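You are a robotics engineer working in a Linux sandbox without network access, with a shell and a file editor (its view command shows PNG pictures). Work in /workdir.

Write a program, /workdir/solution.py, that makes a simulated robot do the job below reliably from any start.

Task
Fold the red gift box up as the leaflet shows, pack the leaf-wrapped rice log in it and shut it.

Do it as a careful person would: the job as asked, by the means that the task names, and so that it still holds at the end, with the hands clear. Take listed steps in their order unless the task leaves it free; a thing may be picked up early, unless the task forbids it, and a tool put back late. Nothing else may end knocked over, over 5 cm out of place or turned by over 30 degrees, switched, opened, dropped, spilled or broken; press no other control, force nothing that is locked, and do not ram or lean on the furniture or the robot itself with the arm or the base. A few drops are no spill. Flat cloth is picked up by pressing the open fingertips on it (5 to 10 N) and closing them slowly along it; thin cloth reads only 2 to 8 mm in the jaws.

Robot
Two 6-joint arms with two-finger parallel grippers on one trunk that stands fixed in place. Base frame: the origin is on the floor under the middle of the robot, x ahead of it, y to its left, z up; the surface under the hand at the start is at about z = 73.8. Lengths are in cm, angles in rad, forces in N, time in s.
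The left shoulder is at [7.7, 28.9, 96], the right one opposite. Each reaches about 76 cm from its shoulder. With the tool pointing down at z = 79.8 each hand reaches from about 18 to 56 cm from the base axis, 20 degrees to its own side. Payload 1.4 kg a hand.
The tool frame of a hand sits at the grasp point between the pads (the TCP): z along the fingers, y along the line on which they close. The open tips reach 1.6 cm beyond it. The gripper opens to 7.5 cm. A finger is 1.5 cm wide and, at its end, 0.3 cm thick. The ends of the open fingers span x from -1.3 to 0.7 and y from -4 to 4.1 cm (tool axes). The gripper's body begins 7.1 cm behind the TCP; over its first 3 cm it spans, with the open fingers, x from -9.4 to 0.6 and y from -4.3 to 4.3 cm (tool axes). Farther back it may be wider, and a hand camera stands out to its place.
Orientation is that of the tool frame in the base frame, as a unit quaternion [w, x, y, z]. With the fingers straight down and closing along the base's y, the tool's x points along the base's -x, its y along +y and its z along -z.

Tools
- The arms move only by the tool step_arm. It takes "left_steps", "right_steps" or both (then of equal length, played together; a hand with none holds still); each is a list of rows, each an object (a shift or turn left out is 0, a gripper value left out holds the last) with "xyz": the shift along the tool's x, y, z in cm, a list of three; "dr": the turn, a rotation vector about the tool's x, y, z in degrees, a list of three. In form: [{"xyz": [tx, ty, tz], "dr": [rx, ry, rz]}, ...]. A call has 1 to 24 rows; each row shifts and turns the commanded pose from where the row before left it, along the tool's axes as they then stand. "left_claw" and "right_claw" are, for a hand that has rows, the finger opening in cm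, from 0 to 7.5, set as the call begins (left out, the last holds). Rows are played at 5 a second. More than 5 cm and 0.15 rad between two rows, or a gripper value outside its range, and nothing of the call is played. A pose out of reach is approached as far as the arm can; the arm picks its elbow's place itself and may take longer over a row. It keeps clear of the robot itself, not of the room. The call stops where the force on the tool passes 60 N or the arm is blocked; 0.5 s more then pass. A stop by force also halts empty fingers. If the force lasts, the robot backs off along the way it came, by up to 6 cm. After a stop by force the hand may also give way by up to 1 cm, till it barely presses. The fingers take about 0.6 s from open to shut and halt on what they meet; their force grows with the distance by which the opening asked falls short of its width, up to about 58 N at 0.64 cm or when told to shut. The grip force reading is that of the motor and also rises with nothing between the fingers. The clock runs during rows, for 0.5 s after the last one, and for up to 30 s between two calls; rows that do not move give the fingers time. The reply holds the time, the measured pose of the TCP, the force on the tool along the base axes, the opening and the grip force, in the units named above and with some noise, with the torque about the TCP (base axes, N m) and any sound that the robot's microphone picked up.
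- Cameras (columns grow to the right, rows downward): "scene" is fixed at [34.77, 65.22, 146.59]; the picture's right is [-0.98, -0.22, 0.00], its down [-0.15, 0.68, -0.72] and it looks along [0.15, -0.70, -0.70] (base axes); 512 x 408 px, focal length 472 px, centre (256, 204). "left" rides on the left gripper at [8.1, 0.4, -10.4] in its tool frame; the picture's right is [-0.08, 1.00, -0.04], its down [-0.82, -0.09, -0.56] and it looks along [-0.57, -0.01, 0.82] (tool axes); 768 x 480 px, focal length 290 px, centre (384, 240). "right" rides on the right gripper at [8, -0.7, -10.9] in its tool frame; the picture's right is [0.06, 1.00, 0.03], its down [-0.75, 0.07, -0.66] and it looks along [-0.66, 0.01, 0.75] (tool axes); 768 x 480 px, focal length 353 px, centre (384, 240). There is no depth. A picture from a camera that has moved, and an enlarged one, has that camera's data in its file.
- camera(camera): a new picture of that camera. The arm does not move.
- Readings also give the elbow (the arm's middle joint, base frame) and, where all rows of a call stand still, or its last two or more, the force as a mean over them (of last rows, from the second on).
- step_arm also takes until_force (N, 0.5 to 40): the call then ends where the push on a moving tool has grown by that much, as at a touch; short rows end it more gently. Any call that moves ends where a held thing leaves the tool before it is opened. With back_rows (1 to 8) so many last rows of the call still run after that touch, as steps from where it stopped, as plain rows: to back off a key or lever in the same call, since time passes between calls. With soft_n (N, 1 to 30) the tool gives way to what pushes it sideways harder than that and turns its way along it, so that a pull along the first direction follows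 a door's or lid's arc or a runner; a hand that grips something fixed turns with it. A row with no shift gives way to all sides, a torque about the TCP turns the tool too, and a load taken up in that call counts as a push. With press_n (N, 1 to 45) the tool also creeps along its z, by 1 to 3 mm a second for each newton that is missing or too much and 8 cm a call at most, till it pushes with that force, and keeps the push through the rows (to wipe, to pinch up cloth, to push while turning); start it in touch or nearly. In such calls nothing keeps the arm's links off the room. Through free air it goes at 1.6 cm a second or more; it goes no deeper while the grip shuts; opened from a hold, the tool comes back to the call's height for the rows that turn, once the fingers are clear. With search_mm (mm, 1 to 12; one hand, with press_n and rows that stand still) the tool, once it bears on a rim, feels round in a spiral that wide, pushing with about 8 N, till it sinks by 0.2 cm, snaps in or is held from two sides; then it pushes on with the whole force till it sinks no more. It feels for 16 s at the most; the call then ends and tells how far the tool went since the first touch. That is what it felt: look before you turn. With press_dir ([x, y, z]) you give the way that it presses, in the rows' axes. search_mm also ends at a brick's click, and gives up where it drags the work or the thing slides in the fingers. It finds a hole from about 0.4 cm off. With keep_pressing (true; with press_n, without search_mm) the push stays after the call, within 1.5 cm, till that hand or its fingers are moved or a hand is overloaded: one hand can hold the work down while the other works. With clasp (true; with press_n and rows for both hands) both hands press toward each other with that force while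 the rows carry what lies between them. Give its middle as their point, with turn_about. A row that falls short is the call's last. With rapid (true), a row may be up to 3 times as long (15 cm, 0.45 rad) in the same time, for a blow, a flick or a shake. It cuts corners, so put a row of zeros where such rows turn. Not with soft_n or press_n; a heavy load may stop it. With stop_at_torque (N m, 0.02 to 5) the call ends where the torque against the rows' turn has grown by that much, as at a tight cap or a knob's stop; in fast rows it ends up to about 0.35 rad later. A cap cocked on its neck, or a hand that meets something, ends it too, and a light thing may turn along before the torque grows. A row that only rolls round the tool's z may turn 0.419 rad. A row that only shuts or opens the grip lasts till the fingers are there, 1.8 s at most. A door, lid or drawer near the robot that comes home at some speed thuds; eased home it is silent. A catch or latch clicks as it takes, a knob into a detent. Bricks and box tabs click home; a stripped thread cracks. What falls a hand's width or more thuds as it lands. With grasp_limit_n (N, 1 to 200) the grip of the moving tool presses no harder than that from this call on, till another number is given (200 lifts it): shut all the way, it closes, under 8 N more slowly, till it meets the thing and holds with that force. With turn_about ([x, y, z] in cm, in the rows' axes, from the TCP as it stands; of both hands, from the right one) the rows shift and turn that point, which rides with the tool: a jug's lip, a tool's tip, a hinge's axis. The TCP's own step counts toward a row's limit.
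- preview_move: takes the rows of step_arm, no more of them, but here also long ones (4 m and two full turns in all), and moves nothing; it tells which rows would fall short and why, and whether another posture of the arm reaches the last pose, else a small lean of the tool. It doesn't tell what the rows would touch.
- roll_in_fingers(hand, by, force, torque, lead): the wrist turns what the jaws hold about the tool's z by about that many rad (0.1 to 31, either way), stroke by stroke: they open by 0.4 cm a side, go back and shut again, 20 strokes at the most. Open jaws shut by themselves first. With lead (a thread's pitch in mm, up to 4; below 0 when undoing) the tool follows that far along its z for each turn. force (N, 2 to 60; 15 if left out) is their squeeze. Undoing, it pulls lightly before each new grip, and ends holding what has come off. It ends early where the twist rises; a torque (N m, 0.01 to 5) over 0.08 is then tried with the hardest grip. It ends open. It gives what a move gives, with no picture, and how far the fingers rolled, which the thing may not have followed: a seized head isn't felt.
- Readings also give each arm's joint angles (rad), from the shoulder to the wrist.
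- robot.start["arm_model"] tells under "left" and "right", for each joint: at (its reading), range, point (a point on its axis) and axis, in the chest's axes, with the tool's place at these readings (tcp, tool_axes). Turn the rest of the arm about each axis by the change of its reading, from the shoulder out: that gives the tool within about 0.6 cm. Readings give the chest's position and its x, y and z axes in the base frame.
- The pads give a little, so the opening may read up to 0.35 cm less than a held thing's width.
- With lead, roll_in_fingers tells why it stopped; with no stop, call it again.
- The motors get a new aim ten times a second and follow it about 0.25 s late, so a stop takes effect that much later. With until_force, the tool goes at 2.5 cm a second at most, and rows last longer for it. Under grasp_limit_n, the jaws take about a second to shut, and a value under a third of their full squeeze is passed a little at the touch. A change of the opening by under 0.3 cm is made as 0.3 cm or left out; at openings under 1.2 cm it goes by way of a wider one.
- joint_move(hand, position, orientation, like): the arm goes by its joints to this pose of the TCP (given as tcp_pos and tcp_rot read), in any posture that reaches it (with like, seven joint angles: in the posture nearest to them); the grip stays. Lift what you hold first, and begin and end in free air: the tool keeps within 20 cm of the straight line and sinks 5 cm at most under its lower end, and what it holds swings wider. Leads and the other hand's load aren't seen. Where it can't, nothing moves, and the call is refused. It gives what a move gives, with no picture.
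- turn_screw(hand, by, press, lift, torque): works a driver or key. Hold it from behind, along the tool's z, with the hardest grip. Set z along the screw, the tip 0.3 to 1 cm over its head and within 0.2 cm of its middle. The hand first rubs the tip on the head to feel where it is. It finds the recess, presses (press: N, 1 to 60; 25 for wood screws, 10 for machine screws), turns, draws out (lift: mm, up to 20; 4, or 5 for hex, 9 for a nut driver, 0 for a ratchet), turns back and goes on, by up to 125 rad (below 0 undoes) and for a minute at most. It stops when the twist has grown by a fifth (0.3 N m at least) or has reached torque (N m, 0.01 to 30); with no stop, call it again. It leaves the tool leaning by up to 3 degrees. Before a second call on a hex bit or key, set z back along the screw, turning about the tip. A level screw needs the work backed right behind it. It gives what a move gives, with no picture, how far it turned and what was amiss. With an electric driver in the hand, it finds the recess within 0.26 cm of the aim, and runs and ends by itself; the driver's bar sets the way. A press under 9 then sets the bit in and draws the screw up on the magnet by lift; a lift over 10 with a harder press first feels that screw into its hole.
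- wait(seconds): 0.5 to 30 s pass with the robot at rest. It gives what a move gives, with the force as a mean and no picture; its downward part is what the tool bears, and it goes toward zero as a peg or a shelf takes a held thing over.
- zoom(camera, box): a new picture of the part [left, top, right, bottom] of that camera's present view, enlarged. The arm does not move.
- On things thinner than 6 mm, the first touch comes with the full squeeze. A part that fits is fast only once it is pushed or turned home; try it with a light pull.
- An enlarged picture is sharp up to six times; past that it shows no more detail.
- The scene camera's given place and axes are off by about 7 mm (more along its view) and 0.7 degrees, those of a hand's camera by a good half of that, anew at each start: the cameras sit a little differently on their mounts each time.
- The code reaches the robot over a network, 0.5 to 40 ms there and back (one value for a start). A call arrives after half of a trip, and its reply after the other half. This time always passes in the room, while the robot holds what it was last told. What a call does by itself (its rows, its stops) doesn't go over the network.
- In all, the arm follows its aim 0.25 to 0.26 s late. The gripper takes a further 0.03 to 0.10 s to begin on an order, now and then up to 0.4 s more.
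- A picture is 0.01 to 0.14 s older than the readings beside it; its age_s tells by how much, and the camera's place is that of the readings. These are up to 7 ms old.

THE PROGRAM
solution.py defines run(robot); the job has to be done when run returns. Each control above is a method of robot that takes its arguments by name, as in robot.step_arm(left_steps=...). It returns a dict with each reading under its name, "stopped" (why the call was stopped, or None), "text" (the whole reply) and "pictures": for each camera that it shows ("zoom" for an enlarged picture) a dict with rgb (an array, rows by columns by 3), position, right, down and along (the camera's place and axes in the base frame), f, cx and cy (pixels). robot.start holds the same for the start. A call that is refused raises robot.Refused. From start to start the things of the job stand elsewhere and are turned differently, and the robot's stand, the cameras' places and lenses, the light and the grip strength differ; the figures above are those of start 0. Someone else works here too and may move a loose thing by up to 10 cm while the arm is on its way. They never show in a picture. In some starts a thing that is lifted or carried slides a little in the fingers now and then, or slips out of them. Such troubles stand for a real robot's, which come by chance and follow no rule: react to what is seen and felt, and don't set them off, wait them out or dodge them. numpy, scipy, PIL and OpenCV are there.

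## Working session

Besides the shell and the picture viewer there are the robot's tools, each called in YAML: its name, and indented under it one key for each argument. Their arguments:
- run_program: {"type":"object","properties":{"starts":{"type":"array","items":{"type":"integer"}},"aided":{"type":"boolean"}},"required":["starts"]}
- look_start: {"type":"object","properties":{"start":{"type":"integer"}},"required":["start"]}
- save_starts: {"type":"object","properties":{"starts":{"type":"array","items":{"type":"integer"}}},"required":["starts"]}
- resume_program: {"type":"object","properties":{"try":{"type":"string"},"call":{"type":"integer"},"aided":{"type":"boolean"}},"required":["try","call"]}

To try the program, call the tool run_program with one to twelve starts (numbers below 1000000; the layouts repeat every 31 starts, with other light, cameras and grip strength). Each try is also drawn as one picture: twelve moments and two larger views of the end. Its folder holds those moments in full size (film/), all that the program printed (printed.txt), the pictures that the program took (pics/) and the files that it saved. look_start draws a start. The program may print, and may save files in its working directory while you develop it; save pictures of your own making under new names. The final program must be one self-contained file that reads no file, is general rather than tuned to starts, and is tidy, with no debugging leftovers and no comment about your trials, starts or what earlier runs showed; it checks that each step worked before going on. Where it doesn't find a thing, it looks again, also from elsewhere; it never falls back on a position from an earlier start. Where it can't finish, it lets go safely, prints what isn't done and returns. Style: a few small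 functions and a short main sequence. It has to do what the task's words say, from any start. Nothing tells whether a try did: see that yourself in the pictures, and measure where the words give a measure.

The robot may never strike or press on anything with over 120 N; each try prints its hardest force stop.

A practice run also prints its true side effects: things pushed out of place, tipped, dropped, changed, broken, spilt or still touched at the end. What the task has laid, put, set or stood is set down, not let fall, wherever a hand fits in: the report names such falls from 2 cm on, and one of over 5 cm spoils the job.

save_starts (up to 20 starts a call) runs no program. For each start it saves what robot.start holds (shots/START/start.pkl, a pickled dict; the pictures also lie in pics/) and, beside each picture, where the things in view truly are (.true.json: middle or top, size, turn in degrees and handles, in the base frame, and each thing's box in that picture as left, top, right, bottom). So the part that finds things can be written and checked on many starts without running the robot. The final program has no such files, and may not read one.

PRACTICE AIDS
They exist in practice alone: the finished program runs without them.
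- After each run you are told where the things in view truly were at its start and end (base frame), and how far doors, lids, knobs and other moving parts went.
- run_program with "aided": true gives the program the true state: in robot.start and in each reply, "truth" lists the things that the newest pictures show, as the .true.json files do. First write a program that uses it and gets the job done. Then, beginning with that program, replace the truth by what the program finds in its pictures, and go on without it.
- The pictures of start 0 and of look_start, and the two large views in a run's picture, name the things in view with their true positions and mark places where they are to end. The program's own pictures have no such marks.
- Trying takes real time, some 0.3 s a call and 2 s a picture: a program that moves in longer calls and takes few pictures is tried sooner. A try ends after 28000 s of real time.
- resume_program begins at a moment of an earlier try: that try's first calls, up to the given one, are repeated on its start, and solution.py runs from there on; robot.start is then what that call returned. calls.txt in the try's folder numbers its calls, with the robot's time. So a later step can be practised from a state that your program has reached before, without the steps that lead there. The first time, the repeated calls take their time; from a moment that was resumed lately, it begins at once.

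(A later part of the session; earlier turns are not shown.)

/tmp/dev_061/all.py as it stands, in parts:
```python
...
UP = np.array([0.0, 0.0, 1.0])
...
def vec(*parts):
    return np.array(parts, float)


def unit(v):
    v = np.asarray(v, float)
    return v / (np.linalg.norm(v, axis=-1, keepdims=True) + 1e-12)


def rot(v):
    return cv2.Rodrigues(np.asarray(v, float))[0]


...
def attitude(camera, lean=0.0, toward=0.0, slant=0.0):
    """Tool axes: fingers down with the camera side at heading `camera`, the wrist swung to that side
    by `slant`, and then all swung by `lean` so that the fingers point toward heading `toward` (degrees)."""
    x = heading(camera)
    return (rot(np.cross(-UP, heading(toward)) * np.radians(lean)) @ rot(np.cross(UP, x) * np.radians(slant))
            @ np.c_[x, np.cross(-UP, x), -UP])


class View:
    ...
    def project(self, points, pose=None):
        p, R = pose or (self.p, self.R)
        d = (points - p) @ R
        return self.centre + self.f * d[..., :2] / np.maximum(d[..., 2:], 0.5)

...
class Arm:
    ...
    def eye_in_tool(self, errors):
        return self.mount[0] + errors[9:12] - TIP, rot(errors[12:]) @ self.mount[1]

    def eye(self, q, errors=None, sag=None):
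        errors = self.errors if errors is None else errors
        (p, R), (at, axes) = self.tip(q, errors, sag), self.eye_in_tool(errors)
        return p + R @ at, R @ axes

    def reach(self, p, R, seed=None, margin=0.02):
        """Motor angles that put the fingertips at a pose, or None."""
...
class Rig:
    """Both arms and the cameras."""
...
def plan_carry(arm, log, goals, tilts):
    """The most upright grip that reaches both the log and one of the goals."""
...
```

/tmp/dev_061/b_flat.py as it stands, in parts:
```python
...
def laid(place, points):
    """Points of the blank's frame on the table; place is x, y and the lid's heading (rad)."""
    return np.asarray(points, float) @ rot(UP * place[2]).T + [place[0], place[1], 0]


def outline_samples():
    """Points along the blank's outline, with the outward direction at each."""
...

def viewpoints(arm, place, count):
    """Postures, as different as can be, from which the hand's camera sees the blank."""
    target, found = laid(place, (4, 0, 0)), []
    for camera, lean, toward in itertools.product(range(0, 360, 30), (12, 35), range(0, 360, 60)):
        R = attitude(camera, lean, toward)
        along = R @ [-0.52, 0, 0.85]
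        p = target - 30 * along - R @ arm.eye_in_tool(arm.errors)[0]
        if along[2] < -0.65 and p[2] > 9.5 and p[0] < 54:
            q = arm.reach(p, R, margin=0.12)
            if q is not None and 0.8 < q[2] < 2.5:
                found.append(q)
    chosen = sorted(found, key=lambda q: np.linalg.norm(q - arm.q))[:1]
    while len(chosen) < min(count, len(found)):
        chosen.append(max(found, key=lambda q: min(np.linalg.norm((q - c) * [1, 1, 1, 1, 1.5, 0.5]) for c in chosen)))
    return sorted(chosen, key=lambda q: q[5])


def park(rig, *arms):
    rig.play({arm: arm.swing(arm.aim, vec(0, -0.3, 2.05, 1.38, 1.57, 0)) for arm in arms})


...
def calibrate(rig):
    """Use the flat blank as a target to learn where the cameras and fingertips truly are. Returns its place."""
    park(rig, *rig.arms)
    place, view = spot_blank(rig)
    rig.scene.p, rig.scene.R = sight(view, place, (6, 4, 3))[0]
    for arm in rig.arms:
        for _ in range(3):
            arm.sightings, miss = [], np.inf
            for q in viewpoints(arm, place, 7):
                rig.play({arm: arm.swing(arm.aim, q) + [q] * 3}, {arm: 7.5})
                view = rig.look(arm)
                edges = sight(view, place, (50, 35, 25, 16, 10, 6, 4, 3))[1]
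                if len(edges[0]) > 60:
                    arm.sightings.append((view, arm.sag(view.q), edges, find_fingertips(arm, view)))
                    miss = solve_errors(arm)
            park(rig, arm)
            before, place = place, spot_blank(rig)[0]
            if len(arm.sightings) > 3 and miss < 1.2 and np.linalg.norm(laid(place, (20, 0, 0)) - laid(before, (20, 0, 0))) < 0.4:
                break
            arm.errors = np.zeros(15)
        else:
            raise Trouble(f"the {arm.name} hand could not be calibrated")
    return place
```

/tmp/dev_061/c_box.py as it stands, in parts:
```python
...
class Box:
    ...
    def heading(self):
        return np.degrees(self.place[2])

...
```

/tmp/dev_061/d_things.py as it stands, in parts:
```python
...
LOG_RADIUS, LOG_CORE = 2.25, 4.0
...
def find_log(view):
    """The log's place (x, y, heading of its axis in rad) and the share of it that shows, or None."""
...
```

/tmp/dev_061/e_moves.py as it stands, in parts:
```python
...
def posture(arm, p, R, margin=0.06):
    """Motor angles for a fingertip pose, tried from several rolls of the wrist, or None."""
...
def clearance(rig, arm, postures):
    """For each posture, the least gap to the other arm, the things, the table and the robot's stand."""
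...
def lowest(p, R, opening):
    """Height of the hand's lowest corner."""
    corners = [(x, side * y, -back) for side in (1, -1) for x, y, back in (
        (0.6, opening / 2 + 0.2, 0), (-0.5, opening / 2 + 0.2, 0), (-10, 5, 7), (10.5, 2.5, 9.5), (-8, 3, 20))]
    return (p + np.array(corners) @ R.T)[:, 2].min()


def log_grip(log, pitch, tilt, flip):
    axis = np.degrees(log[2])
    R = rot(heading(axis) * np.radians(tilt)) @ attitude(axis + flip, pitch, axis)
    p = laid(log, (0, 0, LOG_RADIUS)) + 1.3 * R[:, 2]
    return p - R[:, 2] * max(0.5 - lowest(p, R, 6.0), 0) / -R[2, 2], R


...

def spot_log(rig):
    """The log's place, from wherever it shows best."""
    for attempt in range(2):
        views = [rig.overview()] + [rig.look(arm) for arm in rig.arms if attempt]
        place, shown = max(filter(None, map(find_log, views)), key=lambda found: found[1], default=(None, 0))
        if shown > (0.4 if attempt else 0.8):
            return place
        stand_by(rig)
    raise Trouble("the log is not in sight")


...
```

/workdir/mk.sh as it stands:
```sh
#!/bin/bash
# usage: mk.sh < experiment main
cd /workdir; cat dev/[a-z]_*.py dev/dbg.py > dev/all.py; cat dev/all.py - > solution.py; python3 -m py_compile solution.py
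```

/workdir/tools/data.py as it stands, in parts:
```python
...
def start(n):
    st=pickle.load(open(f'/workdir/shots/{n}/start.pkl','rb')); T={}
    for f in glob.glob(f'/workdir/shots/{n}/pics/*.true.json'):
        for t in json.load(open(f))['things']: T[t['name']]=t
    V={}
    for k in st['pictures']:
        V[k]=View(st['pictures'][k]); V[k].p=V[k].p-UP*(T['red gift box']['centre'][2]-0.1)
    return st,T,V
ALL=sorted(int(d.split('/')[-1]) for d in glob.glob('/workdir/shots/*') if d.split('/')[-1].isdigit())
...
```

```bash
cd /workdir && cat dev/f_fold.py dev/g_lid.py
```

```text
# ------------------------------------------------------------------ folding

def hold_down(rig, arm, p, R, opening=0):
    fly(rig, arm, (p + 9 * UP, R), opening)
    rig.move(arm, [(p + UP, R), (p, R), arm.pressing(p, R, -8 * UP)], 1.5)


def back_off(rig, arm, far=8.0):
    p, R = arm.tip(arm.aim)
    rig.move(arm, [(arm.tip()[0] + UP, R), (arm.tip()[0] + UP - far * R[:, 2], R)], 1.5)


def by_finger(point, R, opening, way):
    """The hand's pose that puts at `point` the fingertip which lies toward `way`."""
    return point - R[:, 1] * np.sign(R[:, 1] @ way) * opening / 2, R


def pry(rig, arm, box, name, along, camera, bend, hold=0, most=58):
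    """Bend a flap up from a panel that lies flat: one fingertip presses behind the crease,
    the other squeezes the flap, and the hand tips over."""
    _, crease, way, corners = PANELS[name]
    outward, angle = np.degrees(np.arctan2(way[1], way[0])), box.slope(name)
    out, crease = heading(box.heading + outward), box.at(*crease + along * np.cross(UP, way))
    span = ((corners - PANELS[name][1]) @ way).max() * np.cos(np.radians(angle))
    opening = 7.5 if angle > 60 else min(span + 1.6, 7.5)

    def axes(lean):
        return box.hand(camera, lean, outward)

    def tip_over(leans, press):
        rig.move(arm, [arm.pressing(*by_finger(pivot, axes(lean), arm.opening, -out), -press * UP, pivot) for lean in leans]); tell()

    def tell(): print('|%.2f %.2f t%.1f'%(arm.opening,((arm.tip()[0]-crease)@out-arm.opening/2*abs(arm.tip()[1][:,1]@out)),np.degrees(np.arcsin(arm.tip()[1][:,2]@out))),'F%.0f g%.0f'%(arm.force[2],rig.reply[arm.name+'_grip_force']),end=' ')
    p = crease + (0 if angle > 60 else span + 0.5 - opening / 2) * out
    fly(rig, arm, (p + 7.5 * UP, axes(4)), opening)
    rig.move(arm, [(p + 0.6 * UP, axes(-2)), arm.pressing(p, axes(-2), -4 * UP)], 1.0)
    rig.grip(arm, 0, grasp_limit_n=4)
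    pivot = (arm.tip()[0] - out * arm.opening / 2) * [1, 1, 0]
    print('   pry',name,round(angle),round(bend),end=' '); tell()
    if arm.opening < 1:
        rig.grip(arm, 0, grasp_limit_n=15)
        top = min(bend - 90, 61)
        tip_over(np.linspace(0, top, 10), 1)
        rig.grip(arm, None, 5 * hold + 1)
        tip_over(np.linspace(top, -5, 10), 1)
    else:
        top = np.clip(bend - angle - 6, 15, most)
        tip_over(np.r_[-2:6:0.7, 8:15:3], 10)
        tip_over(np.r_[18:top:4, top], 10)
        rig.grip(arm, None, 5 * hold + 1)
        tip_over(np.r_[top:top / 2:-6], 3)
    rig.grip(arm, min(arm.opening + 2, 7.5), grasp_limit_n=200)
    rig.move(arm, [(arm.tip()[0] + 7.5 * UP, None)]); print()


def lift_off(rig, arm, far=8.0):
    p, R = arm.tip()
    rig.move(arm, [(p, R), (p + far * UP, R)], 1.5)


def on_lid(box, wall, slope, far, radius=5.71):
    """The left hand's pose `far` up a lid of some slope, when the back wall stands at an angle."""
    (u, z, _), R = radius * heading(wall), box.hand(90, 90 - slope, 180)
    return box.at(5.09 + u, 1.5, z + CARD / 2) - far * R[:, 2], R


def lift_lid(rig, box):
    """Pinch the tuck flap and draw it up, taut, until the jaws can slide down over the lid."""
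    arm, edge = rig.left, 15.67 + 5.22 * np.cos(np.radians(box.angles["tuck"]))
    before, under = (by_finger(*on_lid(box, 0.3, 33, 0, radius), 2.6, -UP) for radius in (edge + 2, edge - 1.7))
    fly(rig, arm, (before[0] + 7 * UP, before[1]), 2.6)
    rig.move(arm, [before, under], 1.2, rest=1)
    rig.move(arm, [on_lid(box, 0, 33, 3.5, 15.67)], claw=0, grasp_limit_n=20)
    way = [on_lid(box, angle, 33 + 0.7 * angle, 3.5, 15.67 + angle / 130) for angle in range(10, 81, 10)]
    rig.move(arm, way, 1.5, rest=15); shot(rig,box,'up',arm,(8,0))
    rig.move(arm, way[:2:-1], 1.5)
    rig.grip(arm, 4.5, grasp_limit_n=200); shot(rig,box,'off',arm,(8,0))


def bend_back_wall(rig, box, wall, slope, bend, hold):
    """Clamp the lid, press the back wall on its crease with it and swing it in past upright."""
    arm, along, push = rig.left, heading(box.heading), 3.0
    rig.move(arm, [on_lid(box, wall, slope, 13), on_lid(box, wall, slope, 8)], 1.5, rest=1)
    rig.grip(arm, 0, grasp_limit_n=25)
    far = (on_lid(box, wall, slope, 0)[0] - arm.tip()[0]) @ arm.tip()[1][:, 2]
    for angle in [*range(int(wall) + 15, 100, 15), 110, 113, 125, (125 + bend) / 2, bend, bend]:
        radial, tangent = (along * u + UP * z for u, z, _ in (heading(angle), heading(angle + 90)))
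        p, R = on_lid(box, angle, np.interp(angle, [wall, 110, 150], [slope, 70, 88]), far)
        press = np.interp(angle, [70, 100, 125, 145], [0, 5, 4, 1])
        rig.move(arm, [arm.pressing(p, R, push * tangent - press * radial, p + far * R[:, 2])], 1.0)
        if angle == 113:
            rig.move(rig.right, [(box.at(0.5, 2.5, 2), None), (box.at(-1, 2.5, 7), None)], 1.5)
            stand_by(rig, rig.right)
        hinge = arm.tip()[0] + far * arm.tip()[1][:, 2] - box.at(5.09, 0, CARD / 2)
        if angle > 120:
            slid = hinge @ along + np.sqrt(max(5.65 ** 2 - hinge[2] ** 2, 1))
            box, hinge = box.changed(slid * along), hinge - slid * along
        push = np.clip(push - 1.2 * hinge @ tangent, 0, 7)
        if angle>112: shot(rig,box,'%d push %.1f far %.2f a %.0f %s'%(angle,push,far,np.degrees(np.arctan2(hinge[2],hinge@along)),box.place),None,(8,0))
    rig.grip(arm, None, 5 * hold + 1)
    rig.move(arm, [on_lid(box, *pose, far + 0.6) for pose in np.linspace((bend, 88), (90, 106), 6)], 1.2, rest=8)
    rig.move(arm, [on_lid(box, 90, 88, far + 0.6)])
    rig.grip(arm, 4.5, grasp_limit_n=200)
    rig.move(arm, [on_lid(box, 90, 88, 11), on_lid(box, 90, 90, 16.5)])


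def turn_box(rig, box, goal):
    """Take the box by its front wall and slide it round to a place."""
    def held(place):
        return Box(place).at(-5.2, 4, 3), Box(place).hand(90, slant=12)

    (p, R), arm = held(box.place), rig.left
    fly(rig, arm, (p + 6 * UP, R), 4)
    rig.move(arm, [(p, R)], 1.5, rest=1)
    rig.grip(arm, 0, grasp_limit_n=25)
    rig.move(arm, [held(place) for place in np.linspace(box.place, goal, 15)], 1.0, rest=2)
    rig.grip(arm, 3, grasp_limit_n=200)
    lift_off(rig, arm, 6)


def fold_ear(rig, arm, box, wall, bend):
    """Sweep an ear in with the shut fingertips, low down, while the other hand holds the box."""
    side, end = arm.side, -1 if wall == "front" else 1
    crease = end * (5.09 + 1.3 / np.tan(np.radians(box.angles[wall])))

    def pose(angle, aside=0.0):
        out, inward, _ = 3.4 * heading(angle)
        yaw = np.interp(angle, [30, 120, 160], [25, 5, -12] if wall == "front" else [0, 28, 50])
        return (box.at(crease - end * inward, side * (8.85 + out + aside), 1.3 + 0.7 * aside),
                box.hand(180 + side * yaw, 55, side * (yaw - 90)))

    first = box.angles[f"{arm.name} {wall} ear"] - 32
    fly(rig, arm, pose(first, 5), 0)
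    rig.move(arm, [pose(angle) for angle in np.linspace(first, bend, 10)], 1.0, rest=18); own(rig,arm,'ear')
    rig.move(arm, [pose(115), pose(90), pose(80, 7)], 1.5)


def hold_ear(rig, arm, box, wall):
    """Pinch an ear and tip it down onto the base, which stands its wall upright."""
    end, upright = (-1, 0) if wall == "front" else (1, 24)

    def pose(angle):
        u, z, _ = 2.6 * heading(angle) + 2.8 * heading(angle + 90)
        return box.at(end * (5.09 + u), 8.9 * arm.side, z), box.hand(180, slant=upright + end * (angle - 90))

    p, R = pose(box.angles[wall])
    fly(rig, arm, (p + 6 * UP, R), 5)
    rig.move(arm, [(p, R)], 1.5, rest=1)
    rig.grip(arm, 0, grasp_limit_n=15)
    rig.move(arm, [pose(93), arm.pressing(*pose(93), -4 * UP)], 0.7); own(rig,arm,'pressed')


def at_side(arm, box, v, z, lean=57, opening=0):
    """The hand's pose that puts its inner fingertip at a point of the plane in which its side of the box rolls up."""
    return by_finger(box.at(-0.7, arm.side * v, z), box.hand(180, lean, -90 * arm.side, 14), opening,
                     heading(box.heading - 90 * arm.side))


def crease_side(rig, arm, box):
    """Scoop a side up against the ears and iron its top strip flat on them."""
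    holder = rig.arms[arm is rig.left]
    edge = 15.27 + 5.53 * np.cos(np.radians(box.slope(arm.name + " inner")))
    fly(rig, arm, at_side(arm, box, edge + 1.2, 5), 0)
    way = [(edge + 1.2, 0.1), (edge - 1.8, 0), (edge - 2, 2.5), (18, 5), (16.3, 7.2), (14.4, 8.5), (12.4, 9.3), (10, 9)]
    rig.move(arm, [at_side(arm, box, *step) for step in way], 1.0); own(rig,arm,'up',holder)
    for step in ((9.3, 7), (8.5, 6.6), (7.6, 6.0)):
        rig.move(arm, [at_side(arm, box, *step)], 0.7); own(rig,arm,str(step),holder)
    rig.move(arm, [arm.pressing(*at_side(arm, box, 7.4, 5.5), -4 * UP)], 0.7, rest=15); own(rig,arm,'iron',holder)
    rig.move(arm, [at_side(arm, box, *step) for step in ((8, 7), (13, 8), (16, 6))], 1.0); own(rig,arm,'back',holder)


def lock_side(rig, arm, box):
    """Tip the inner wall over the ears with the jaws open, squeeze it home and stroke it down into its slot."""
    holder = rig.arms[arm is rig.left]
    for step in ((13, 9.3, 55, 5.6), (10.4, 9.4, 55, 5.6), (8.4, 9.6, 55, 5.6), (6.2, 9.2, 52, 5.6), (4.8, 8, 39, 5.6), (4.2, 5.8, 14, 5.2),
                 (4.6, 4.2, 4, 4.7), (5.5, 2.5, 2, 3.8), (6.4, 1.4, 0, 2.9), (7.4, 2, 0, 1.8)):
        rig.move(arm, [at_side(arm, box, *step)], 1.0, claw=step[3])
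        if step[1]<9: own(rig,arm,str(step[:2]),holder)
    rig.move(arm, [at_side(arm, box, 8.5, 2.2, 0, 0.7)], 0.4, claw=0, grasp_limit_n=30, rest=3); own(rig,arm,'shut %.2f'%arm.opening,holder)
    rig.move(arm, [arm.pressing(*at_side(arm, box, 8.5, 1, 0, 0.7), -12 * UP)], 0.4, claw=0, grasp_limit_n=4, rest=3); own(rig,arm,'slide %.2f g%.0f'%(arm.opening,rig.reply[arm.name+'_grip_force']),holder)
    rig.move(arm, [at_side(arm, box, 4.8, 2.5, 5, 7.5)], claw=7.5, grasp_limit_n=200); own(rig,arm,'open %.2f'%arm.opening,holder)
    lift_off(rig, arm)


def hold_side(rig, arm, box):
    """Pinch a finished side wall and press the box on the table with it."""
    p, R = box.at(-1.2, 8.83 * arm.side, 2.5), box.hand(180, slant=36)
    fly(rig, arm, (p + 6 * UP, R), 4)
    rig.move(arm, [(p, R)], 1.5, rest=1)
    rig.grip(arm, 0, grasp_limit_n=15)
    rig.move(arm, [arm.pressing(p, R, -4 * UP)])


def pack_log(rig, box):
    """Carry the log low to the box's side, over the wall and down onto the base."""
    arm, (p, R) = pick_log(rig, [box.place + [0, 0, np.pi / 2]], (0,))
    beside = p + 18 * heading(box.heading + 90 * arm.side)
    way = [(arm.tip(arm.aim)[0] + 1.8 * UP, None), (beside + 1.8 * UP, R), (beside + 7.6 * UP, R), (p + 7.6 * UP, R)]
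    rig.move(arm, way, 1.5, rest=1); shot(rig,box,'over %.2f'%arm.opening,arm)
    rig.move(arm, [(p + CARD * UP, R)], 1.2, rest=1); shot(rig,box,'down %.2f'%arm.opening,arm)
    let_go(rig, arm, arm.opening + 1.0)

# ------------------------------------------------------------------ the lid

def at_wing(arm, box, v, ahead, opening):
    """The hand's pose beside the upright lid, with its front fingertip `ahead` of the lid's plane."""
    return by_finger(box.at(5.1 - ahead, arm.side * v, 10.7), box.hand(90 * arm.side, slant=64), opening, -heading(box.heading))


def work_wing(rig, arm, box, steps):
    for step in steps:
        rig.move(arm, [at_wing(arm, box, *step)], 1.0, claw=step[2], grasp_limit_n=200)


def hold_wing(rig, arm, box):
    """Gather the lid upright by a flat wing and pinch that."""
    ahead = 3.75 + 6 * np.tan(np.radians(box.angles["lid"]))
    fly(rig, arm, at_wing(arm, box, 16, ahead, 7.5), 7.5)
    work_wing(rig, arm, box, [(7.5, ahead, 7.5), (7.5, 2, 4), (7.5, 0, 0)])


def hold_tuck(rig, arm, box):
    """Pinch the tuck flap and stand the lid upright with it."""
    def pose(lid, far):
        u, z, _ = 9.96 * heading(90 + lid) + far * heading(90 + lid + box.angles["tuck"])
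        return box.at(5.1 + u, 2 * arm.side, 5.8 + z), box.hand(90 * arm.side, lid + box.angles["tuck"])

    fly(rig, arm, pose(box.angles["lid"], 8), 4)
    rig.move(arm, [pose(box.angles["lid"], 1.5)], 1.5)
    rig.grip(arm, 0, grasp_limit_n=30)
    rig.move(arm, [pose(0, 1.5)])


def draw_back(rig, arm, opening, far):
    rig.grip(arm, opening, grasp_limit_n=200)
    p, R = arm.tip()
    rig.move(arm, [(p - far * R[:, 2], R)], 1.5)


def fold_wing(rig, arm, box, gap):
    """Sweep a wing round from behind with the jaws open and squeeze it toward the lid."""
    holder = rig.arms[arm is rig.left]
    hold_tuck(rig, holder, box)
    fly(rig, arm, at_wing(arm, box, 16, -1.5, 5.2), 5.2)
    for step in [(12, -1.5, 5.2), (11.6, 1.5, 5.2), (10.4, 3, 5.2), (8.3, 3.6, 5.2), (5.9, 3.1, 4.4), (5.9, 1.8, 2.3), (5.9, gap - 0.1, gap)]:
        work_wing(rig, arm, box, [step])
    rig.grip(arm, None, 20); own(rig,arm,'wing %.2f'%arm.opening,holder)
    work_wing(rig, arm, box, [(6, 2.8, 4), (16, 2.8, 4)])
    draw_back(rig, holder, 4, 6.5)


def on_tuck(box, lid, tuck, lean, far, off=0.0):
    """The left hand's pose with its shut fingertips on the outside of the tuck flap, for given bends of lid and flap."""
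    u, z, _ = 9.96 * heading(90 + lid) + far * heading(90 + lid + tuck) + (0.2 + off) * heading(lid + tuck)
    return box.at(5.15 + u, 2.5, 5.8 + z), box.hand(90, lean, 0, 25)


def fold_tuck(rig, box, bend):
    arm, first = rig.left, box.angles["tuck"]
    way = [on_tuck(box, 0, tuck, np.interp(tuck, [75, 120], [3, 35]), 4.5) for tuck in np.linspace(first, bend, 9)]
    fly(rig, arm, on_tuck(box, 0, first, 5, 4.5, 2.5), 0)
    rig.move(arm, way, 1.0); own(rig,arm,'tuck',rig.right)
    rig.grip(arm, None, 10)
    rig.move(arm, way[:3:-1] + [(way[4][0] + 5 * UP, None)], 1.5)


def shut_lid(rig, box, bend):
    """Straddle the tuck flap's crease: one fingertip keeps the flap bent in while the other lowers the lid."""
    arm, back = rig.left, heading(box.heading)

    def lid_point(lid, far):
        u, z, _ = far * heading(90 + lid) + 0.1 * heading(lid)
        return box.at(5.1 + u, 2.5, 5.8 + z)

    def straddle(lid, tuck, off=0.0):
        p, R = on_tuck(box, lid, tuck, max(lid + tuck / 2 - 90, 3), 3.3, off)
        normal = np.cross(heading(box.heading + 90), lid_point(lid, 1) - lid_point(lid, 0))
        opening = np.clip(abs((lid_point(lid, 0) - p) @ normal / (R[:, 1] @ normal)), 3, 4.5)
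        return by_finger(p, R, opening, -back), opening

    first = box.angles["lid"], box.angles["tuck"]
    fly(rig, arm, *straddle(*first, 3))
    for step in [*np.linspace(first, (max(first[0] + 8, 32), bend - 6), 6), (44, bend), (54, bend), (60, bend), (65, bend - 4)]:
        pose, opening = straddle(*step)
        rig.move(arm, [pose], 0.8, claw=opening); own(rig,arm,'%s %.1f'%(step,opening))
    for lid, lean in ((69, 15), (74, -5), (83, -12), (90, -12)):
        pose = by_finger(lid_point(lid, 6.8), box.hand(90, lean, 0, 25), opening, back)
        rig.move(arm, [pose], 0.8); own(rig,arm,str(lid))
    rig.move(arm, [arm.pressing(*pose, -3 * UP)], 0.8, rest=40); shot(rig,box,'pressed',arm,(0,0))
    lift_off(rig, arm)
```

```bash
cd /workdir && cat dev/dbg.py; ls tools; cat tools/fake.py tools/data.py tools/lid.sh tools/show.sh; ls runs | tail -50; ls bak
```

```text
import pickle, os, time, copy
np.set_printoptions(precision=2, suppress=True, linewidth=220)
SHORT={'front wall':'F','back wall':'B','lid':'lid','tuck flap':'tuck','left front ear':'eFL','right front ear':'eFR','left back ear':'eBL','right back ear':'eBR','left outer wall':'oL','left wall top':'tL','left inner wall':'iL','right outer wall':'oR','right wall top':'tR','right inner wall':'iR','left lid wing':'wL','right lid wing':'wR'}
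class Spy:
    def __init__(s,robot,n=0):
        s.r=robot; s.start=robot.start; s.Refused=robot.Refused; s.T={}; s.n=n; s.take(robot.start)
    def take(s,r):
        s.fresh={t['name'] for t in r.get('truth') or []}
        for t in r.get('truth') or []: s.T[t['name']]=t
    def __getattr__(s,k):
        def f(**a):
            r=getattr(s.r,k)(**a); s.n+=1; s.take(r)
            if k in('step_arm','wait','joint_move'):
                extra=[l for l in r['text'].split('\n') if not l.startswith(('time:','left_','right_','chest','left joints allow','right joints allow'))]
                if extra or r['stopped']: print('   !! call',s.n,r['stopped'],extra)
            return r
        return f
    def changed(s,k):
        a=round(s.T['red gift box '+k]['now']); d=s.__dict__.setdefault('last',{})
        if d.get(k)==a: return False
        d[k]=a; return True
    def state(s):
        b=s.T.get('red gift box')
        if not b: return ''
        return 'box %s %d t%d '%(b['centre'],(b['yaw']+90+180)%360-180,b['tilt'])+' '.join('%s=%d%s'%(v,round(s.T['red gift box '+k]['now']),'' if 'red gift box '+k in s.fresh else '?') for k,v in SHORT.items() if 'red gift box '+k in s.T and abs(s.T['red gift box '+k]['now'])>=1.5 and s.changed(k))
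def say(rig,tag,arm=None):
    s=rig.robot
    print('#%d %s'%(s.n,tag),*(['tip',arm.tip()[0],'aim',arm.tip(arm.aim)[0],'F',arm.force.round(0)] if arm else []),s.state())
import sys, types
_m=sys.modules['_sol']=types.ModuleType('_sol')
for _n,_c in list(globals().items()):
    if isinstance(_c,type) and _c.__module__==__name__: _c.__module__='_sol'; setattr(_m,_n,_c)
def save(rig,tag,**kw):
    r=rig.robot; rig.robot=None
    pickle.dump((rig,r.n,r.T,kw),open('%s.pkl'%tag,'wb')); rig.robot=r
    print('SAVED',tag,'call',r.n)
def restore(robot,path):
    rig,n,T,kw=pickle.load(open('/workdir/runs/'+path+'.pkl','rb'))
    rig.things={'box':np.c_[kw['box'].edges(),np.zeros(len(EDGE_POINTS))]}
    if robot is not None:
        rig.robot=Spy(robot,n); T.update(rig.robot.T); rig.robot.T=T
    return rig,kw
def peek(rig,p,r=8):
    return rig.overview(np.array(p)+np.array(list(itertools.product((-r,r),(-r,r),(0,r*0.7)))))
def draw(box,views,name=None,size=420):
    tiles=[]
    for v in views:
        seen,px,n=box.outline(v); allp=v.project(box.edges())
        lo=np.clip(allp.min(0)-10,0,None).astype(int); hi=np.minimum(allp.max(0)+10,v.rgb.shape[1::-1]).astype(int)
        s=size/max(hi-lo); im=cv2.resize(v.rgb[lo[1]:hi[1],lo[0]:hi[0]],None,fx=s,fy=s,interpolation=cv2.INTER_CUBIC)
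        c=contrast(v,px,n,1.5)[1].max(1)
        for p,k in zip(px,c): cv2.circle(im,tuple(int(a) for a in((p-lo+0.5)*s)),1,(0,255,0) if k>0.07 else (0,0,255),-1)
        tiles.append(np.pad(im,((0,max(0,size+1-im.shape[0])),(0,0),(0,0))))
    im=np.hstack(tiles)
    if name: cv2.imwrite(name+'.png',im[...,::-1])
    return im
def pl(box): return '%s %.1f '%(box.place[:2],box.heading)+' '.join('%s=%.1f'%(k,a) for k,a in box.angles.items() if abs(a)>0.05)
def guarded(f):
    def run(robot):
        try: f(robot)
        except Trouble as e:
            import traceback; print('TROUBLE',e,[(x.name,x.lineno) for x in traceback.extract_tb(e.__traceback__)][1:])
    return run
def shot(rig,box,tag,arm=None,c=(5,0),r=16):
    peek(rig,box.at(*c),r); say(rig,tag,arm)
TRUE={n:'red gift box '+(n.replace('wing','lid wing').replace('top','wall top')+(' wall' if n.split()[-1] in('front','back','outer','inner') else ' flap' if n=='tuck' else '')) for n in NAMES[1:]}
def tsurvey(rig,box,names=(),tag=None):
    """pictures + truth; keeps a sample for offline work"""
    s=rig.robot; n0=s.n; stand_by(rig); V=[]; fresh=set()
    for f in (lambda:rig.look(rig.left),lambda:rig.look(rig.right),lambda:rig.overview(np.r_[box.edges(),Box(box.place).edges(),[box.at(5,0,21)]])):
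        V.append(f()); fresh|=s.fresh
    b=s.T['red gift box']; tp=vec(*b['centre'][:2],np.radians(b['yaw']+90))
    if not hasattr(rig,'off'): rig.off=vec(0.22,-0.85,0.005) if abs(rig.scene.p[1])>40 else vec(0,0,0)
    true=Box(tp+rig.off,{n:(s.T[TRUE[n]]['now'] if n!='base' and TRUE[n] in s.T else 0.0) for n in NAMES})
    pickle.dump(([(v.rgb,v.f,v.centre,v.p,v.R) for v in V],box.place,box.angles,true.place,true.angles,[n for n in NAMES[1:] if TRUE[n] in fresh],list(names)),open('sv%d.pkl'%s.n,'wb'))
    new=fit_box(true,V,[],(8,5,3)); rig.off=rig.off+0.5*(new.place-true.place)
    say(rig,'%s %.1f'%(new.place[:2],new.heading))
    if tag: draw(new,V,tag)
    rig.things['box']=np.c_[new.edges(),np.zeros(len(EDGE_POINTS))]
    return new
def expect(rig,box,**a):
    b=box.changed(); b.angles.update({k.replace('_',' '):v for k,v in a.items()}); rig.things['box']=np.c_[b.edges(),np.ones(len(EDGE_POINTS))]
def own(rig,arm,tag,cam=None):
    rig.look(cam or arm); say(rig,tag,arm)
_play=Rig.play; LAG=[]
def _logged(self,tracks,claws=None,**o):
    b={a:(a.aim,a.q) for a in tracks}; r=_play(self,tracks,claws,**o)
    for a,t in tracks.items(): LAG.append((self.robot.n,a.name,b[a][0],b[a][1],np.array(t),a.q))
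    pickle.dump(LAG,open('lag.pkl','wb')); return r
Rig.play=_logged
data.py
fake.py
lid.sh
mont.py
pic.py
show.sh
"""dry run of solution.py's motions with an ideal robot (no physics): python3 tools/fake.py"""
import sys,time,numpy as np
sys.path.insert(0,'/workdir')
import solution as S
def play(self,tracks,claws=None,**o):
    for arm,t in tracks.items():
        arm.aim=arm.q=t[-1]
        if (claws or {}).get(arm) is not None: arm.opening=claws[arm]
    return True
S.Rig.play=play
S.shot=lambda rig,box,tag,arm=None,*a,**k: print('shot',tag,'armgap %.1f'%gap(rig))
S.own=lambda rig,arm,tag,*a,**k: print('own',tag,'armgap %.1f'%gap(rig))
def gap(rig):
    a,b=[x.bulk(x.q) for x in rig.arms]; return (S.cdist(a[:,:3],b[:,:3])-a[:,3:]-b[:,3]).min()
def tsurvey(rig,box,*a,**k): S.stand_by(rig); return box
S.tsurvey=tsurvey; S.save=lambda *a,**k:None; S.say=lambda *a,**k:None
S.Spy.take=lambda s,r:None
class R:
    start={'time':float(sys.argv[1]) if len(sys.argv)>1 else 0}; Refused=Exception
t=time.time(); S.run(R); print('cpu',time.time()-t)
import sys; sys.path.insert(0,'/workdir/dev')
from all import *
import json,glob
from PIL import Image
def start(n):
    st=pickle.load(open(f'/workdir/shots/{n}/start.pkl','rb')); T={}
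    for f in glob.glob(f'/workdir/shots/{n}/pics/*.true.json'):
        for t in json.load(open(f))['things']: T[t['name']]=t
    V={}
    for k in st['pictures']:
        V[k]=View(st['pictures'][k]); V[k].p=V[k].p-UP*(T['red gift box']['centre'][2]-0.1)
    return st,T,V
ALL=sorted(int(d.split('/')[-1]) for d in glob.glob('/workdir/shots/*') if d.split('/')[-1].isdigit())
def sheet(tiles,cols,out='/tmp/m.png'):
    H=max(t.shape[0] for t in tiles);W=max(t.shape[1] for t in tiles)
    im=np.zeros((H*((len(tiles)+cols-1)//cols),W*cols,3),np.uint8)
    for k,t in enumerate(tiles): im[k//cols*H:k//cols*H+t.shape[0],k%cols*W:k%cols*W+t.shape[1]]=t
    Image.fromarray(im).save(out)
#!/bin/bash
d=${1:-$(ls -dt /workdir/runs/*/ | head -1)}
sed -E 's/ (e[FB][LR]|[oti][LR]|F|B)=-?[0-9]+\??//g' $d/printed.txt | cut -c1-200
#!/bin/bash
# show.sh cols scale n1 n2 ...  (indices from the end if negative) of latest run's pics
d=${D:-$(ls -dt /workdir/runs/*/ | head -1)}
python3 - "$d" "$@" <<'P'
import sys,glob,subprocess
d,cols,scale,*idx=sys.argv[1:]
f=sorted(glob.glob(d+'/pics/*.png')); f=[x for x in f if '/000_' not in x]
sel=[]
for i in idx:
    if ':' in i: sel+=f[slice(*[int(a) if a else None for a in i.split(':')])]
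    else: sel.append(f[int(i)])
print(len(f),[s.split('/')[-1][:-4] for s in sel])
subprocess.run(['python3','/workdir/tools/mont.py','/tmp/m.png',cols,scale]+sel)
P
014_start0
016_start0
017_start0
018_start0
019_start0
019_start21
019_start7
019_start9
020_start0
021_start0
022_start0
023_start0
024_start9
025_start0
026_start0
027_start0
028_start0
029_start0
030_start0
031_start0
032_start0
033_start0
034_start0
035_start0
036_start0
037_start0
038_start0
039_start0
040_start0
041_start0
042_start0
043_start0
044_start0
045_start0
046_start0
047_start0
048_start0
049_start0
050_start0
051_start0
052_start0
053_start0
054_start0
055_start0
056_start0
057_start0
058_start0
059_start0
060_start0
061_start0
061
```

View /workdir/start0/pics/000_scene.png

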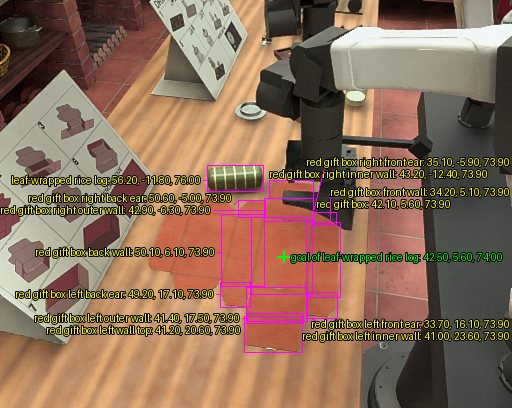

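```bash
cd /workdir && ls runs/061_start0 runs/031_start0; for r in 031 037 038 045 051 055 059; do echo == $r; tail -n 30 runs/${r}_start0/solution.py 2>/dev/null | sed -n '/^@guarded/,$p'; done
```

```text
runs/031_start0:
b.pkl
b.png
calls.txt
f.pkl
f0.png
f1.png
f2.png
film
film.png
pics
printed.txt
solution.py
sv170.pkl
sv184.pkl
sv198.pkl
sv212.pkl
sv241.pkl

runs/061_start0:
calls.txt
film
film.png
lag.pkl
pics
printed.txt
solution.py
sv565.pkl
z.png
== 031
@guarded
def run(robot):
    rig,kw=restore(robot,'028_start0/p'); box=kw['box']; L,Rt=rig.arms
    keep_away(rig,Rt)
    R=attitude(145,20,-45); hold_down(rig,L,box.at(3,0),R); rig.move(L,[L.pressing(box.at(3,0)+[-2.5,5.5,0],R,-5*UP)],1); back_off(rig,L)
    box=tsurvey(rig,box)
    for i in range(5):
        keep_away(rig,Rt)
        pry(rig,L,box,'front',-4,90,143,hold=4)
        box=tsurvey(rig,box,['front'],'f%d'%i)
        if box.angles['front']>80: break
    save(rig,'f',box=box,centre=kw['centre'])
    raise_back(rig,box)
    box=tsurvey(rig,box,['back','lid','tuck'],'b')
    save(rig,'b',box=box,centre=kw['centre'])
== 037
@guarded
def run(robot):
    rig,kw=restore(robot,'031_start0/f'); box=kw['box']; L,Rt=rig.arms
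    stand_by(rig)
    hold_down(rig, rig.right, box.at(1.5, 2.5), box.hand(90, 24, 0, 20))
    lift_lid(rig,box)
    bend_back_wall(rig,box,37,39,148,4); expect(rig,box,back=85,lid=-10)
    box=tsurvey(rig,box,['back','lid','tuck'],'b')
    save(rig,'b',box=box,centre=kw['centre'])
== 038
@guarded
def run(robot):
    rig,kw=restore(robot,'037_start0/b'); box=kw['box']; L,Rt=rig.arms
    hold_down(rig, rig.right, box.at(1.5, 2.5), box.hand(90, 24, 0, 20))
    w=box.angles['back']; s=w+box.angles['lid']
    fly(rig,L,on_lid(box,w,s+2,18),4.5)
    bend_back_wall(rig,box,w,s,150,4); expect(rig,box,back=85,lid=-10)
    box=tsurvey(rig,box,['back','lid','tuck'],'b')
    save(rig,'b',box=box,centre=kw['centre'])
    turn_box(rig,box,vec(42,2,0)); box.place=vec(42,2,0); expect(rig,box)
    box=tsurvey(rig,box,[],'a')
    save(rig,'a',box=box,centre=kw['centre'])
== 045
@guarded
def run(robot):
    rig,kw=restore(robot,'037_start0/b'); box=kw['box']; L,Rt=rig.arms
    hold_down(rig, Rt, box.at(1.5,2.5), box.hand(90,24,0,20))
    w=box.angles['back']; s=w+box.angles['lid']
    fly(rig,L,on_lid(box,w,s+2,18),4.5); bend_back_wall(rig,box,w,s,148,4)
    expect(rig,box,back=90,lid=0)
    box=tsurvey(rig,box,['back','lid'])
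    goal=vec(42,3,0); turn_box(rig,box,goal); box=Box(goal,box.angles); expect(rig,box)
    box=tsurvey(rig,box)
    for _ in range(3):
        if box.slope('right inner')<9:
            pry(rig,Rt,box,'right inner',-1.5,180,50,most=35)
            box=tsurvey(rig,box,['right inner'])
    save(rig,'a',box=box,centre=kw['centre'])
    for arm,holder in ((Rt,L),(L,Rt)):
        hold_down(rig, holder, box.at(-1.2, -4.6*arm.side), box.hand(180, 14, 90*arm.side, 25))
        for wall in ('front','back'): fold_ear(rig,arm,box,wall,156)
        stand_by(rig,arm); lift_off(rig,holder)
        box=tsurvey(rig,box,[n for n in NAMES if 'ear' in n],'e')
    save(rig,'e',box=box,centre=kw['centre'])
== 051
@guarded
def run(robot):
    rig,kw=restore(robot,'049_start0/h'); box=kw['box']; L,Rt=rig.arms
    arm=Rt; (p,R),axis,crease=arm.tip(),heading(box.heading+90),box.at(5.09,0,0.1)
    for turn in np.arange(0,12,1.5):
        T=rot(axis*np.radians(turn))
        rig.move(arm,[arm.pressing(crease+T@(p-crease),T@R,-4*UP,box.at(5.09,-8.9))])
        got=np.degrees(rotvec(arm.tip()[1]@R.T)@axis); own(rig,arm,'%.1f got %.1f'%(turn,got))
        if got>3: break
    save(rig,'h',box=box,centre=kw['centre'])
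    roll_side(rig,L,box)
    stand_by(rig,L); rig.grip(Rt,4,grasp_limit_n=200); lift_off(rig,Rt)
    box=tsurvey(rig,box,['left outer','left top','left inner'],'s')
    save(rig,'s',box=box,centre=kw['centre'])
== 055
@guarded
def run(robot):
    rig,kw=restore(robot,'052_start0/s'); box=kw['box']; L,Rt=rig.arms
    if robot.start['time']>0: rig.anchor(Rt,Rt.aim)
    hold_side(rig,L,box)
    fold_ear(rig,Rt,box,'back',160)
    save(rig,'h',box=box,centre=kw['centre'])
    crease_side(rig,Rt,box); lock_side(rig,Rt,box)
    stand_by(rig,Rt); rig.grip(L,4,grasp_limit_n=200); lift_off(rig,L)
    box=tsurvey(rig,box,['right outer','right top','right inner'],'s')
    save(rig,'s',box=box,centre=kw['centre'])
    if robot.start['time']>0 and box.angles['right outer']>85:
        pack_log(rig,box)
        box=tsurvey(rig,box,[],'l')
        save(rig,'l',box=box,centre=kw['centre'])
== 059
@guarded
def run(robot):
    rig,kw=restore(robot,'055_start0/l'); box=kw['box']; L,Rt=rig.arms
    hold_wing(rig,Rt,box); shot(rig,box,'held',Rt); expect(rig,box,lid=0)
    fold_tuck(rig,box,115); expect(rig,box,lid=0,tuck=60); draw_back(rig,Rt,5,9)
    box=tsurvey(rig,box.changed(0,[('tuck',47),('lid',18)]),['lid','tuck'])
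    for arm in rig.arms:
        fold_wing(rig,arm,box,1.05)
        box=tsurvey(rig,box,['lid','tuck',arm.name+' wing'],'w')
    save(rig,'w',box=box,centre=kw['centre'])
    tuck_in(rig,box); expect(rig,box,lid=60,tuck=105)
    press_lid(rig,box)
    box=tsurvey(rig,box,['lid','tuck'],'z')
```

```bash
cd /workdir && cat > /tmp/t.py <<'E'
import sys; sys.path.insert(0,'/workdir/tools')
from data import *
class R: pass
for n in ALL[:31]:
    st,T,V=start(n); r=R(); r.start=st; rig=Rig(r)
    b=T['red gift box']; l=T['leaf-wrapped rice log']
    place=vec(*b['centre'][:2],np.radians(b['yaw']+90)); 
    f=find_log(V['scene'])
    log=vec(*l['centre'][:2],np.radians(l['yaw']+90))
    spot=vec(61,-19,np.radians(40))
    pl_=[plan_carry(a,log,[spot + [0, 0, t] for t in (0, 0.25, -0.25)], (0, 10, -10, 20, -20)) for a in (rig.right,rig.left)]
    d=np.linalg.norm(log[:2]-[7.7,-28.9]); rad=np.degrees(np.arctan2(log[1]+28.9,log[0]-7.7))
    print(n,'box',place[:2],round(b['yaw']+90),'log',log[:2],round(np.degrees(log[2]))%180,'seen',f and round(np.degrees(f[0][2]))%180,'d %.0f rel %.0f'%(d,(np.degrees(log[2])-rad+90)%180-90),[p and round(np.degrees(np.arccos(-p[0][1][2,2]))) for p in pl_],[len(viewpoints(a,place,30)) for a in rig.arms], [ (k,t['centre'][:2]) for k,t in T.items() if 'gift' not in k and 'log' not in k][:0])
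E
python3 /tmp/t.py
```

```text
0 box [42.1  5.6] 4 log [ 56.2 -11.8] 18 seen 20 d 51 rel -1 [20, None] [30, 19] []
1 box [48.5 17.8] 19 log [ 56.4 -15. ] 165 seen 165 d 51 rel -31 [20, None] [30, 3] []
2 box [48.2 11.6] 7 log [67.4 -9.9] 15 seen 15 d 63 rel -3 [40, None] [30, 5] []
3 box [43.4 20.1] 115 log [52.4 -5.6] 33 seen 33 d 50 rel 5 [20, None] [30, 2] []
4 box [42.9 16.5] -57 log [ 48.1 -14.3] 120 seen 120 d 43 rel -80 [10, None] [30, 10] []
5 box [43.8  6.5] -5 log [ 69.2 -15.1] 142 seen 141 d 63 rel -51 [44, None] [29, 16] []
6 box [39.5  6.3] -25 log [ 57.  -15.2] 140 seen 141 d 51 rel -56 [20, None] [30, 27] []
7 box [57.2 23.4] 169 log [67.1 -1.6] 11 seen 10 d 65 rel -14 [None, None] [30, 1] []
8 box [33.5  9.3] 5 log [54.9 -6.5] 166 seen 165 d 52 rel -39 [20, None] [30, 30] []
9 box [34.  15.9] -59 log [ 39.8 -15.7] 58 seen 59 d 35 rel 36 [10, None] [30, 28] []
10 box [43.4 14.4] 33 log [ 57.  -20.9] 109 seen 107 d 50 rel -80 [20, None] [30, 6] []
11 box [40.  15.8] -2 log [ 51.9 -12.9] 85 seen 87 d 47 rel 65 [10, None] [30, 8] []
12 box [45.3 14.3] 73 log [67.2 -3.7] 72 seen 71 d 65 rel 49 [44, None] [30, 5] []
13 box [49.3 11.5] 84 log [55.3 -7.7] 147 seen 147 d 52 rel -57 [30, None] [30, 6] []
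14 box [49.   2.4] 118 log [ 53.5 -17.8] 155 seen 157 d 47 rel -39 [10, None] [30, 18] []
15 box [54.5 19.5] 134 log [ 66.4 -16.8] 3 seen 4 d 60 rel -9 [40, None] [30, 2] []
16 box [38.5 12. ] 97 log [51.7 -5.2] 130 seen 129 d 50 rel -78 [20, None] [30, 17] []
17 box [36.3  6.3] -5 log [ 46.  -20.4] 58 seen 57 d 39 rel 45 [10, None] [30, 30] []
18 box [51.4 -1. ] 120 log [ 54.4 -21. ] 144 seen 145 d 47 rel -46 [10, None] [20, 18] []
19 box [46.8  1.7] 46 log [ 58.4 -22.4] 51 seen 51 d 51 rel 44 [20, None] [22, 16] []
20 box [42.4 15.8] -29 log [ 57.2 -12.5] 116 seen 116 d 52 rel -82 [14, None] [30, 9] []
21 box [48.1  6.6] 1 log [ 69.9 -12.1] 73 seen 74 d 64 rel 58 [None, None] [21, 9] []
22 box [51.3  6. ] 217 log [ 68.3 -17.3] 160 seen 163 d 62 rel -31 [41, None] [27, 19] []
23 box [53.6  9. ] 109 log [ 56.5 -16.2] 134 seen 135 d 50 rel -61 [20, None] [29, 5] []
24 box [46.8 22.2] 42 log [ 56.7 -19.7] 95 seen 97 d 50 rel 84 [20, None] [30, 2] []
25 box [40.6  5.2] -13 log [ 63.2 -14.6] 130 seen 129 d 57 rel -64 [41, None] [30, 26] []
26 box [43.8  4.2] 131 log [ 53.8 -23.6] 106 seen 105 d 46 rel -81 [10, None] [30, 30] []
27 box [55.3  8.5] 211 log [ 67.9 -16.1] 163 seen 164 d 62 rel -29 [41, None] [19, 7] []
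28 box [48.3 23. ] 72 log [39.6 -4.3] 179 seen 179 d 40 rel -39 [10, None] [30, 2] []
29 box [42.2 -1. ] 94 log [ 72.3 -10.6] 169 seen 168 d 67 rel -27 [None, None] [30, 30] []
30 box [41.6 17.1] 86 log [53.1 -7.7] 52 seen 51 d 50 rel 27 [20, None] [30, 3] []
```

```bash
cd /workdir && python3 - <<'E'
import re
s=open('dev/b_flat.py').read()
a=s.index('def viewpoints'); b=s.index('def park')
s=s[:a]+'''def viewpoints(rig, arm, place, count):
    """Postures, as different as can be, from which the hand's camera sees the blank."""
    target, found = laid(place, (4, 0, 0)), []
    for distance in (30, 37, 44):
        for camera, lean, toward in itertools.product(range(0, 360, 30), (12, 35), range(0, 360, 60)):
            R = attitude(camera, lean, toward)
            along = R @ [-0.52, 0, 0.85]
            p = target - distance * along - R @ arm.eye_in_tool(arm.errors)[0]
            if along[2] < -0.65 and p[2] > 9.5 and p[0] < 54:
                q = arm.reach(p, R, margin=0.12)
                if q is not None and 0.8 < q[2] < 2.5 and clearance(rig, arm, [q]) > 4:
                    found.append(q)
        if len(found) > 2 * count:
            break
    chosen = sorted(found, key=lambda q: np.linalg.norm(q - arm.q))[:1]
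    while len(chosen) < min(count, len(found)):
        chosen.append(max(found, key=lambda q: min(np.linalg.norm((q - c) * [1, 1, 1, 1, 1.5, 0.5]) for c in chosen)))
    return sorted(chosen, key=lambda q: q[5])


'''+s[b:]
s=s.replace('viewpoints(arm, place, 7)','viewpoints(rig, arm, place, 7)')
open('dev/b_flat.py','w').write(s)

s=open('dev/e_moves.py').read()
a=s.index('def log_grip'); b=s.index('def spot_log')
s=s[:a]+'''def log_grip(log, pitch, tilt, flip, shift):
    axis = np.degrees(log[2])
    R = rot(heading(axis) * np.radians(tilt)) @ attitude(axis + flip, pitch, axis)
    p = laid(log, (shift, 0, LOG_RADIUS)) + 1.3 * R[:, 2]
    return p - R[:, 2] * max(0.5 - lowest(p, R, 6.0), 0) / -R[2, 2], R


def plan_carry(arm, log, goals, tilts, shift=0.0):
    """The most upright grip that reaches both the log and one of the goals."""
    ways = itertools.product((0, 10, 20, 30, 40, 45), (1, -1), range(-30, 31, 10), (0, 180))
    for pitch, sign, tilt, flip in sorted(ways, key=lambda way: way[0] + 1.6 * abs(way[2])):
        grips = []
        for options in ([(log, tilt)], [(goal + [0, 0, turn], end) for goal in goals for turn in (0, np.pi)
                                        for end in tilts if abs(end - tilt) <= 20]):
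            for place, roll in options:
                p, R = log_grip(place, sign * pitch, roll, flip, -sign * shift)
                if p[2] < 2.3 and all(posture(arm, p + lift * UP, R) is not None for lift in (0, 8)):
                    grips.append((p, R))
                    break
            else:
                break
        if len(grips) == 2:
            return grips
    return None


'''+s[b:]
open('dev/e_moves.py','w').write(s)
E
echo | ./mk.sh; cat > /tmp/t.py <<'E'
import sys; sys.path.insert(0,'/workdir/tools')
from data import *
class R: pass
for n in (3,7,15,21,28,29):
    st,T,V=start(n); r=R(); r.start=st; rig=Rig(r)
    for a in rig.arms: a.q=a.aim=vec(0, -0.3, 2.05, 1.38, 1.57, 0)
    b=T['red gift box']; l=T['leaf-wrapped rice log']
    place=vec(*b['centre'][:2],np.radians(b['yaw']+90)); 
    log=vec(*l['centre'][:2],np.radians(l['yaw']+90))
    spot=vec(61,-19,np.radians(40))
    t=time.time()
    pl_=[plan_carry(rig.right,log,[log-[8,3,0]], (0, 10, -10, 20, -20),sh) for sh in (0,2,4)]
    print(n,[p and round(np.degrees(np.arccos(-p[0][1][2,2]))) for p in pl_],time.time()-t,[len(viewpoints(rig,a,place,7)) for a in rig.arms])
print('max reach by rel angle')
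for rel in (0,30,60,75,90,-30,-60,-75):
    for d in range(74,55,-2):
        log=vec(7.7+d*np.cos(0.25),-28.9+d*np.sin(0.25),0.25+np.radians(rel))
        if plan_carry(rig.right,log,[log-[8,3,0]], (0, 10, -10, 20, -20),4): break
    print(rel,d)
E
python3 /tmp/t.py
```

```text
3 [20, 10, 10] 0.6819112300872803 [7, 6]
7 [46, 45, 40] 4.628649473190308 [7, 1]
15 [40, 30, 30] 2.282933235168457 [7, 4]
21 [36, 36, 28] 5.760836839675903 [7, 7]
28 [0, 0, 0] 0.01174783706665039 [7, 2]
29 [48, 44, 46] 7.023504257202148 [7, 7]
max reach by rel angle
0 68
30 70
60 68
75 64
90 62
-30 70
-60 68
-75 64
```

```bash
cd /workdir && python3 - <<'E'
s=open('dev/b_flat.py').read()
s=s.replace('''    target, found = laid(place, (4, 0, 0)), []
    for distance in (30, 37, 44):
''','''    middle, found = laid(place, (4, 0, 0)), []
    for short in (0, 7, 14, 21):
        target = middle + short * unit((arm.points[0] - middle) * [1, 1, 0])
''').replace("p = target - distance * along","p = target - 30 * along")
open('dev/b_flat.py','w').write(s)
E
echo | ./mk.sh; cat > /tmp/t.py <<'E'
import sys; sys.path.insert(0,'/workdir/tools')
from data import *
class R: pass
for n in (3,7,15,21,24,28,29):
    st,T,V=start(n); r=R(); r.start=st; rig=Rig(r)
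    for a in rig.arms: a.q=a.aim=vec(0, -0.3, 2.05, 1.38, 1.57, 0)
    b=T['red gift box']; l=T['leaf-wrapped rice log']
    place=vec(*b['centre'][:2],np.radians(b['yaw']+90)); 
    out=[]
    for q in viewpoints(rig,rig.right,place,7):
        v=V['right']; px=v.project(laid(place,outline_samples()[0]),rig.right.eye(q)); out.append(((px>0)&(px<[768,480])).all(1).sum())
    print(n,out,len(px))
E
python3 /tmp/t.py
```

```text
3 [np.int64(179), np.int64(207), np.int64(205), np.int64(215), np.int64(222), np.int64(211), np.int64(193)] 222
7 [np.int64(200), np.int64(222), np.int64(222), np.int64(222), np.int64(222), np.int64(190), np.int64(189)] 222
15 [np.int64(200), np.int64(222), np.int64(222), np.int64(222), np.int64(222), np.int64(183), np.int64(191)] 222
21 [np.int64(178), np.int64(183), np.int64(178), np.int64(222), np.int64(222), np.int64(182), np.int64(178)] 222
24 [np.int64(138), np.int64(161), np.int64(148), np.int64(192), np.int64(222), np.int64(222), np.int64(187)] 222
28 [np.int64(111), np.int64(139), np.int64(222), np.int64(218), np.int64(167), np.int64(186), np.int64(110)] 222
29 [np.int64(178), np.int64(181), np.int64(177), np.int64(174), np.int64(180), np.int64(176), np.int64(175)] 222
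```

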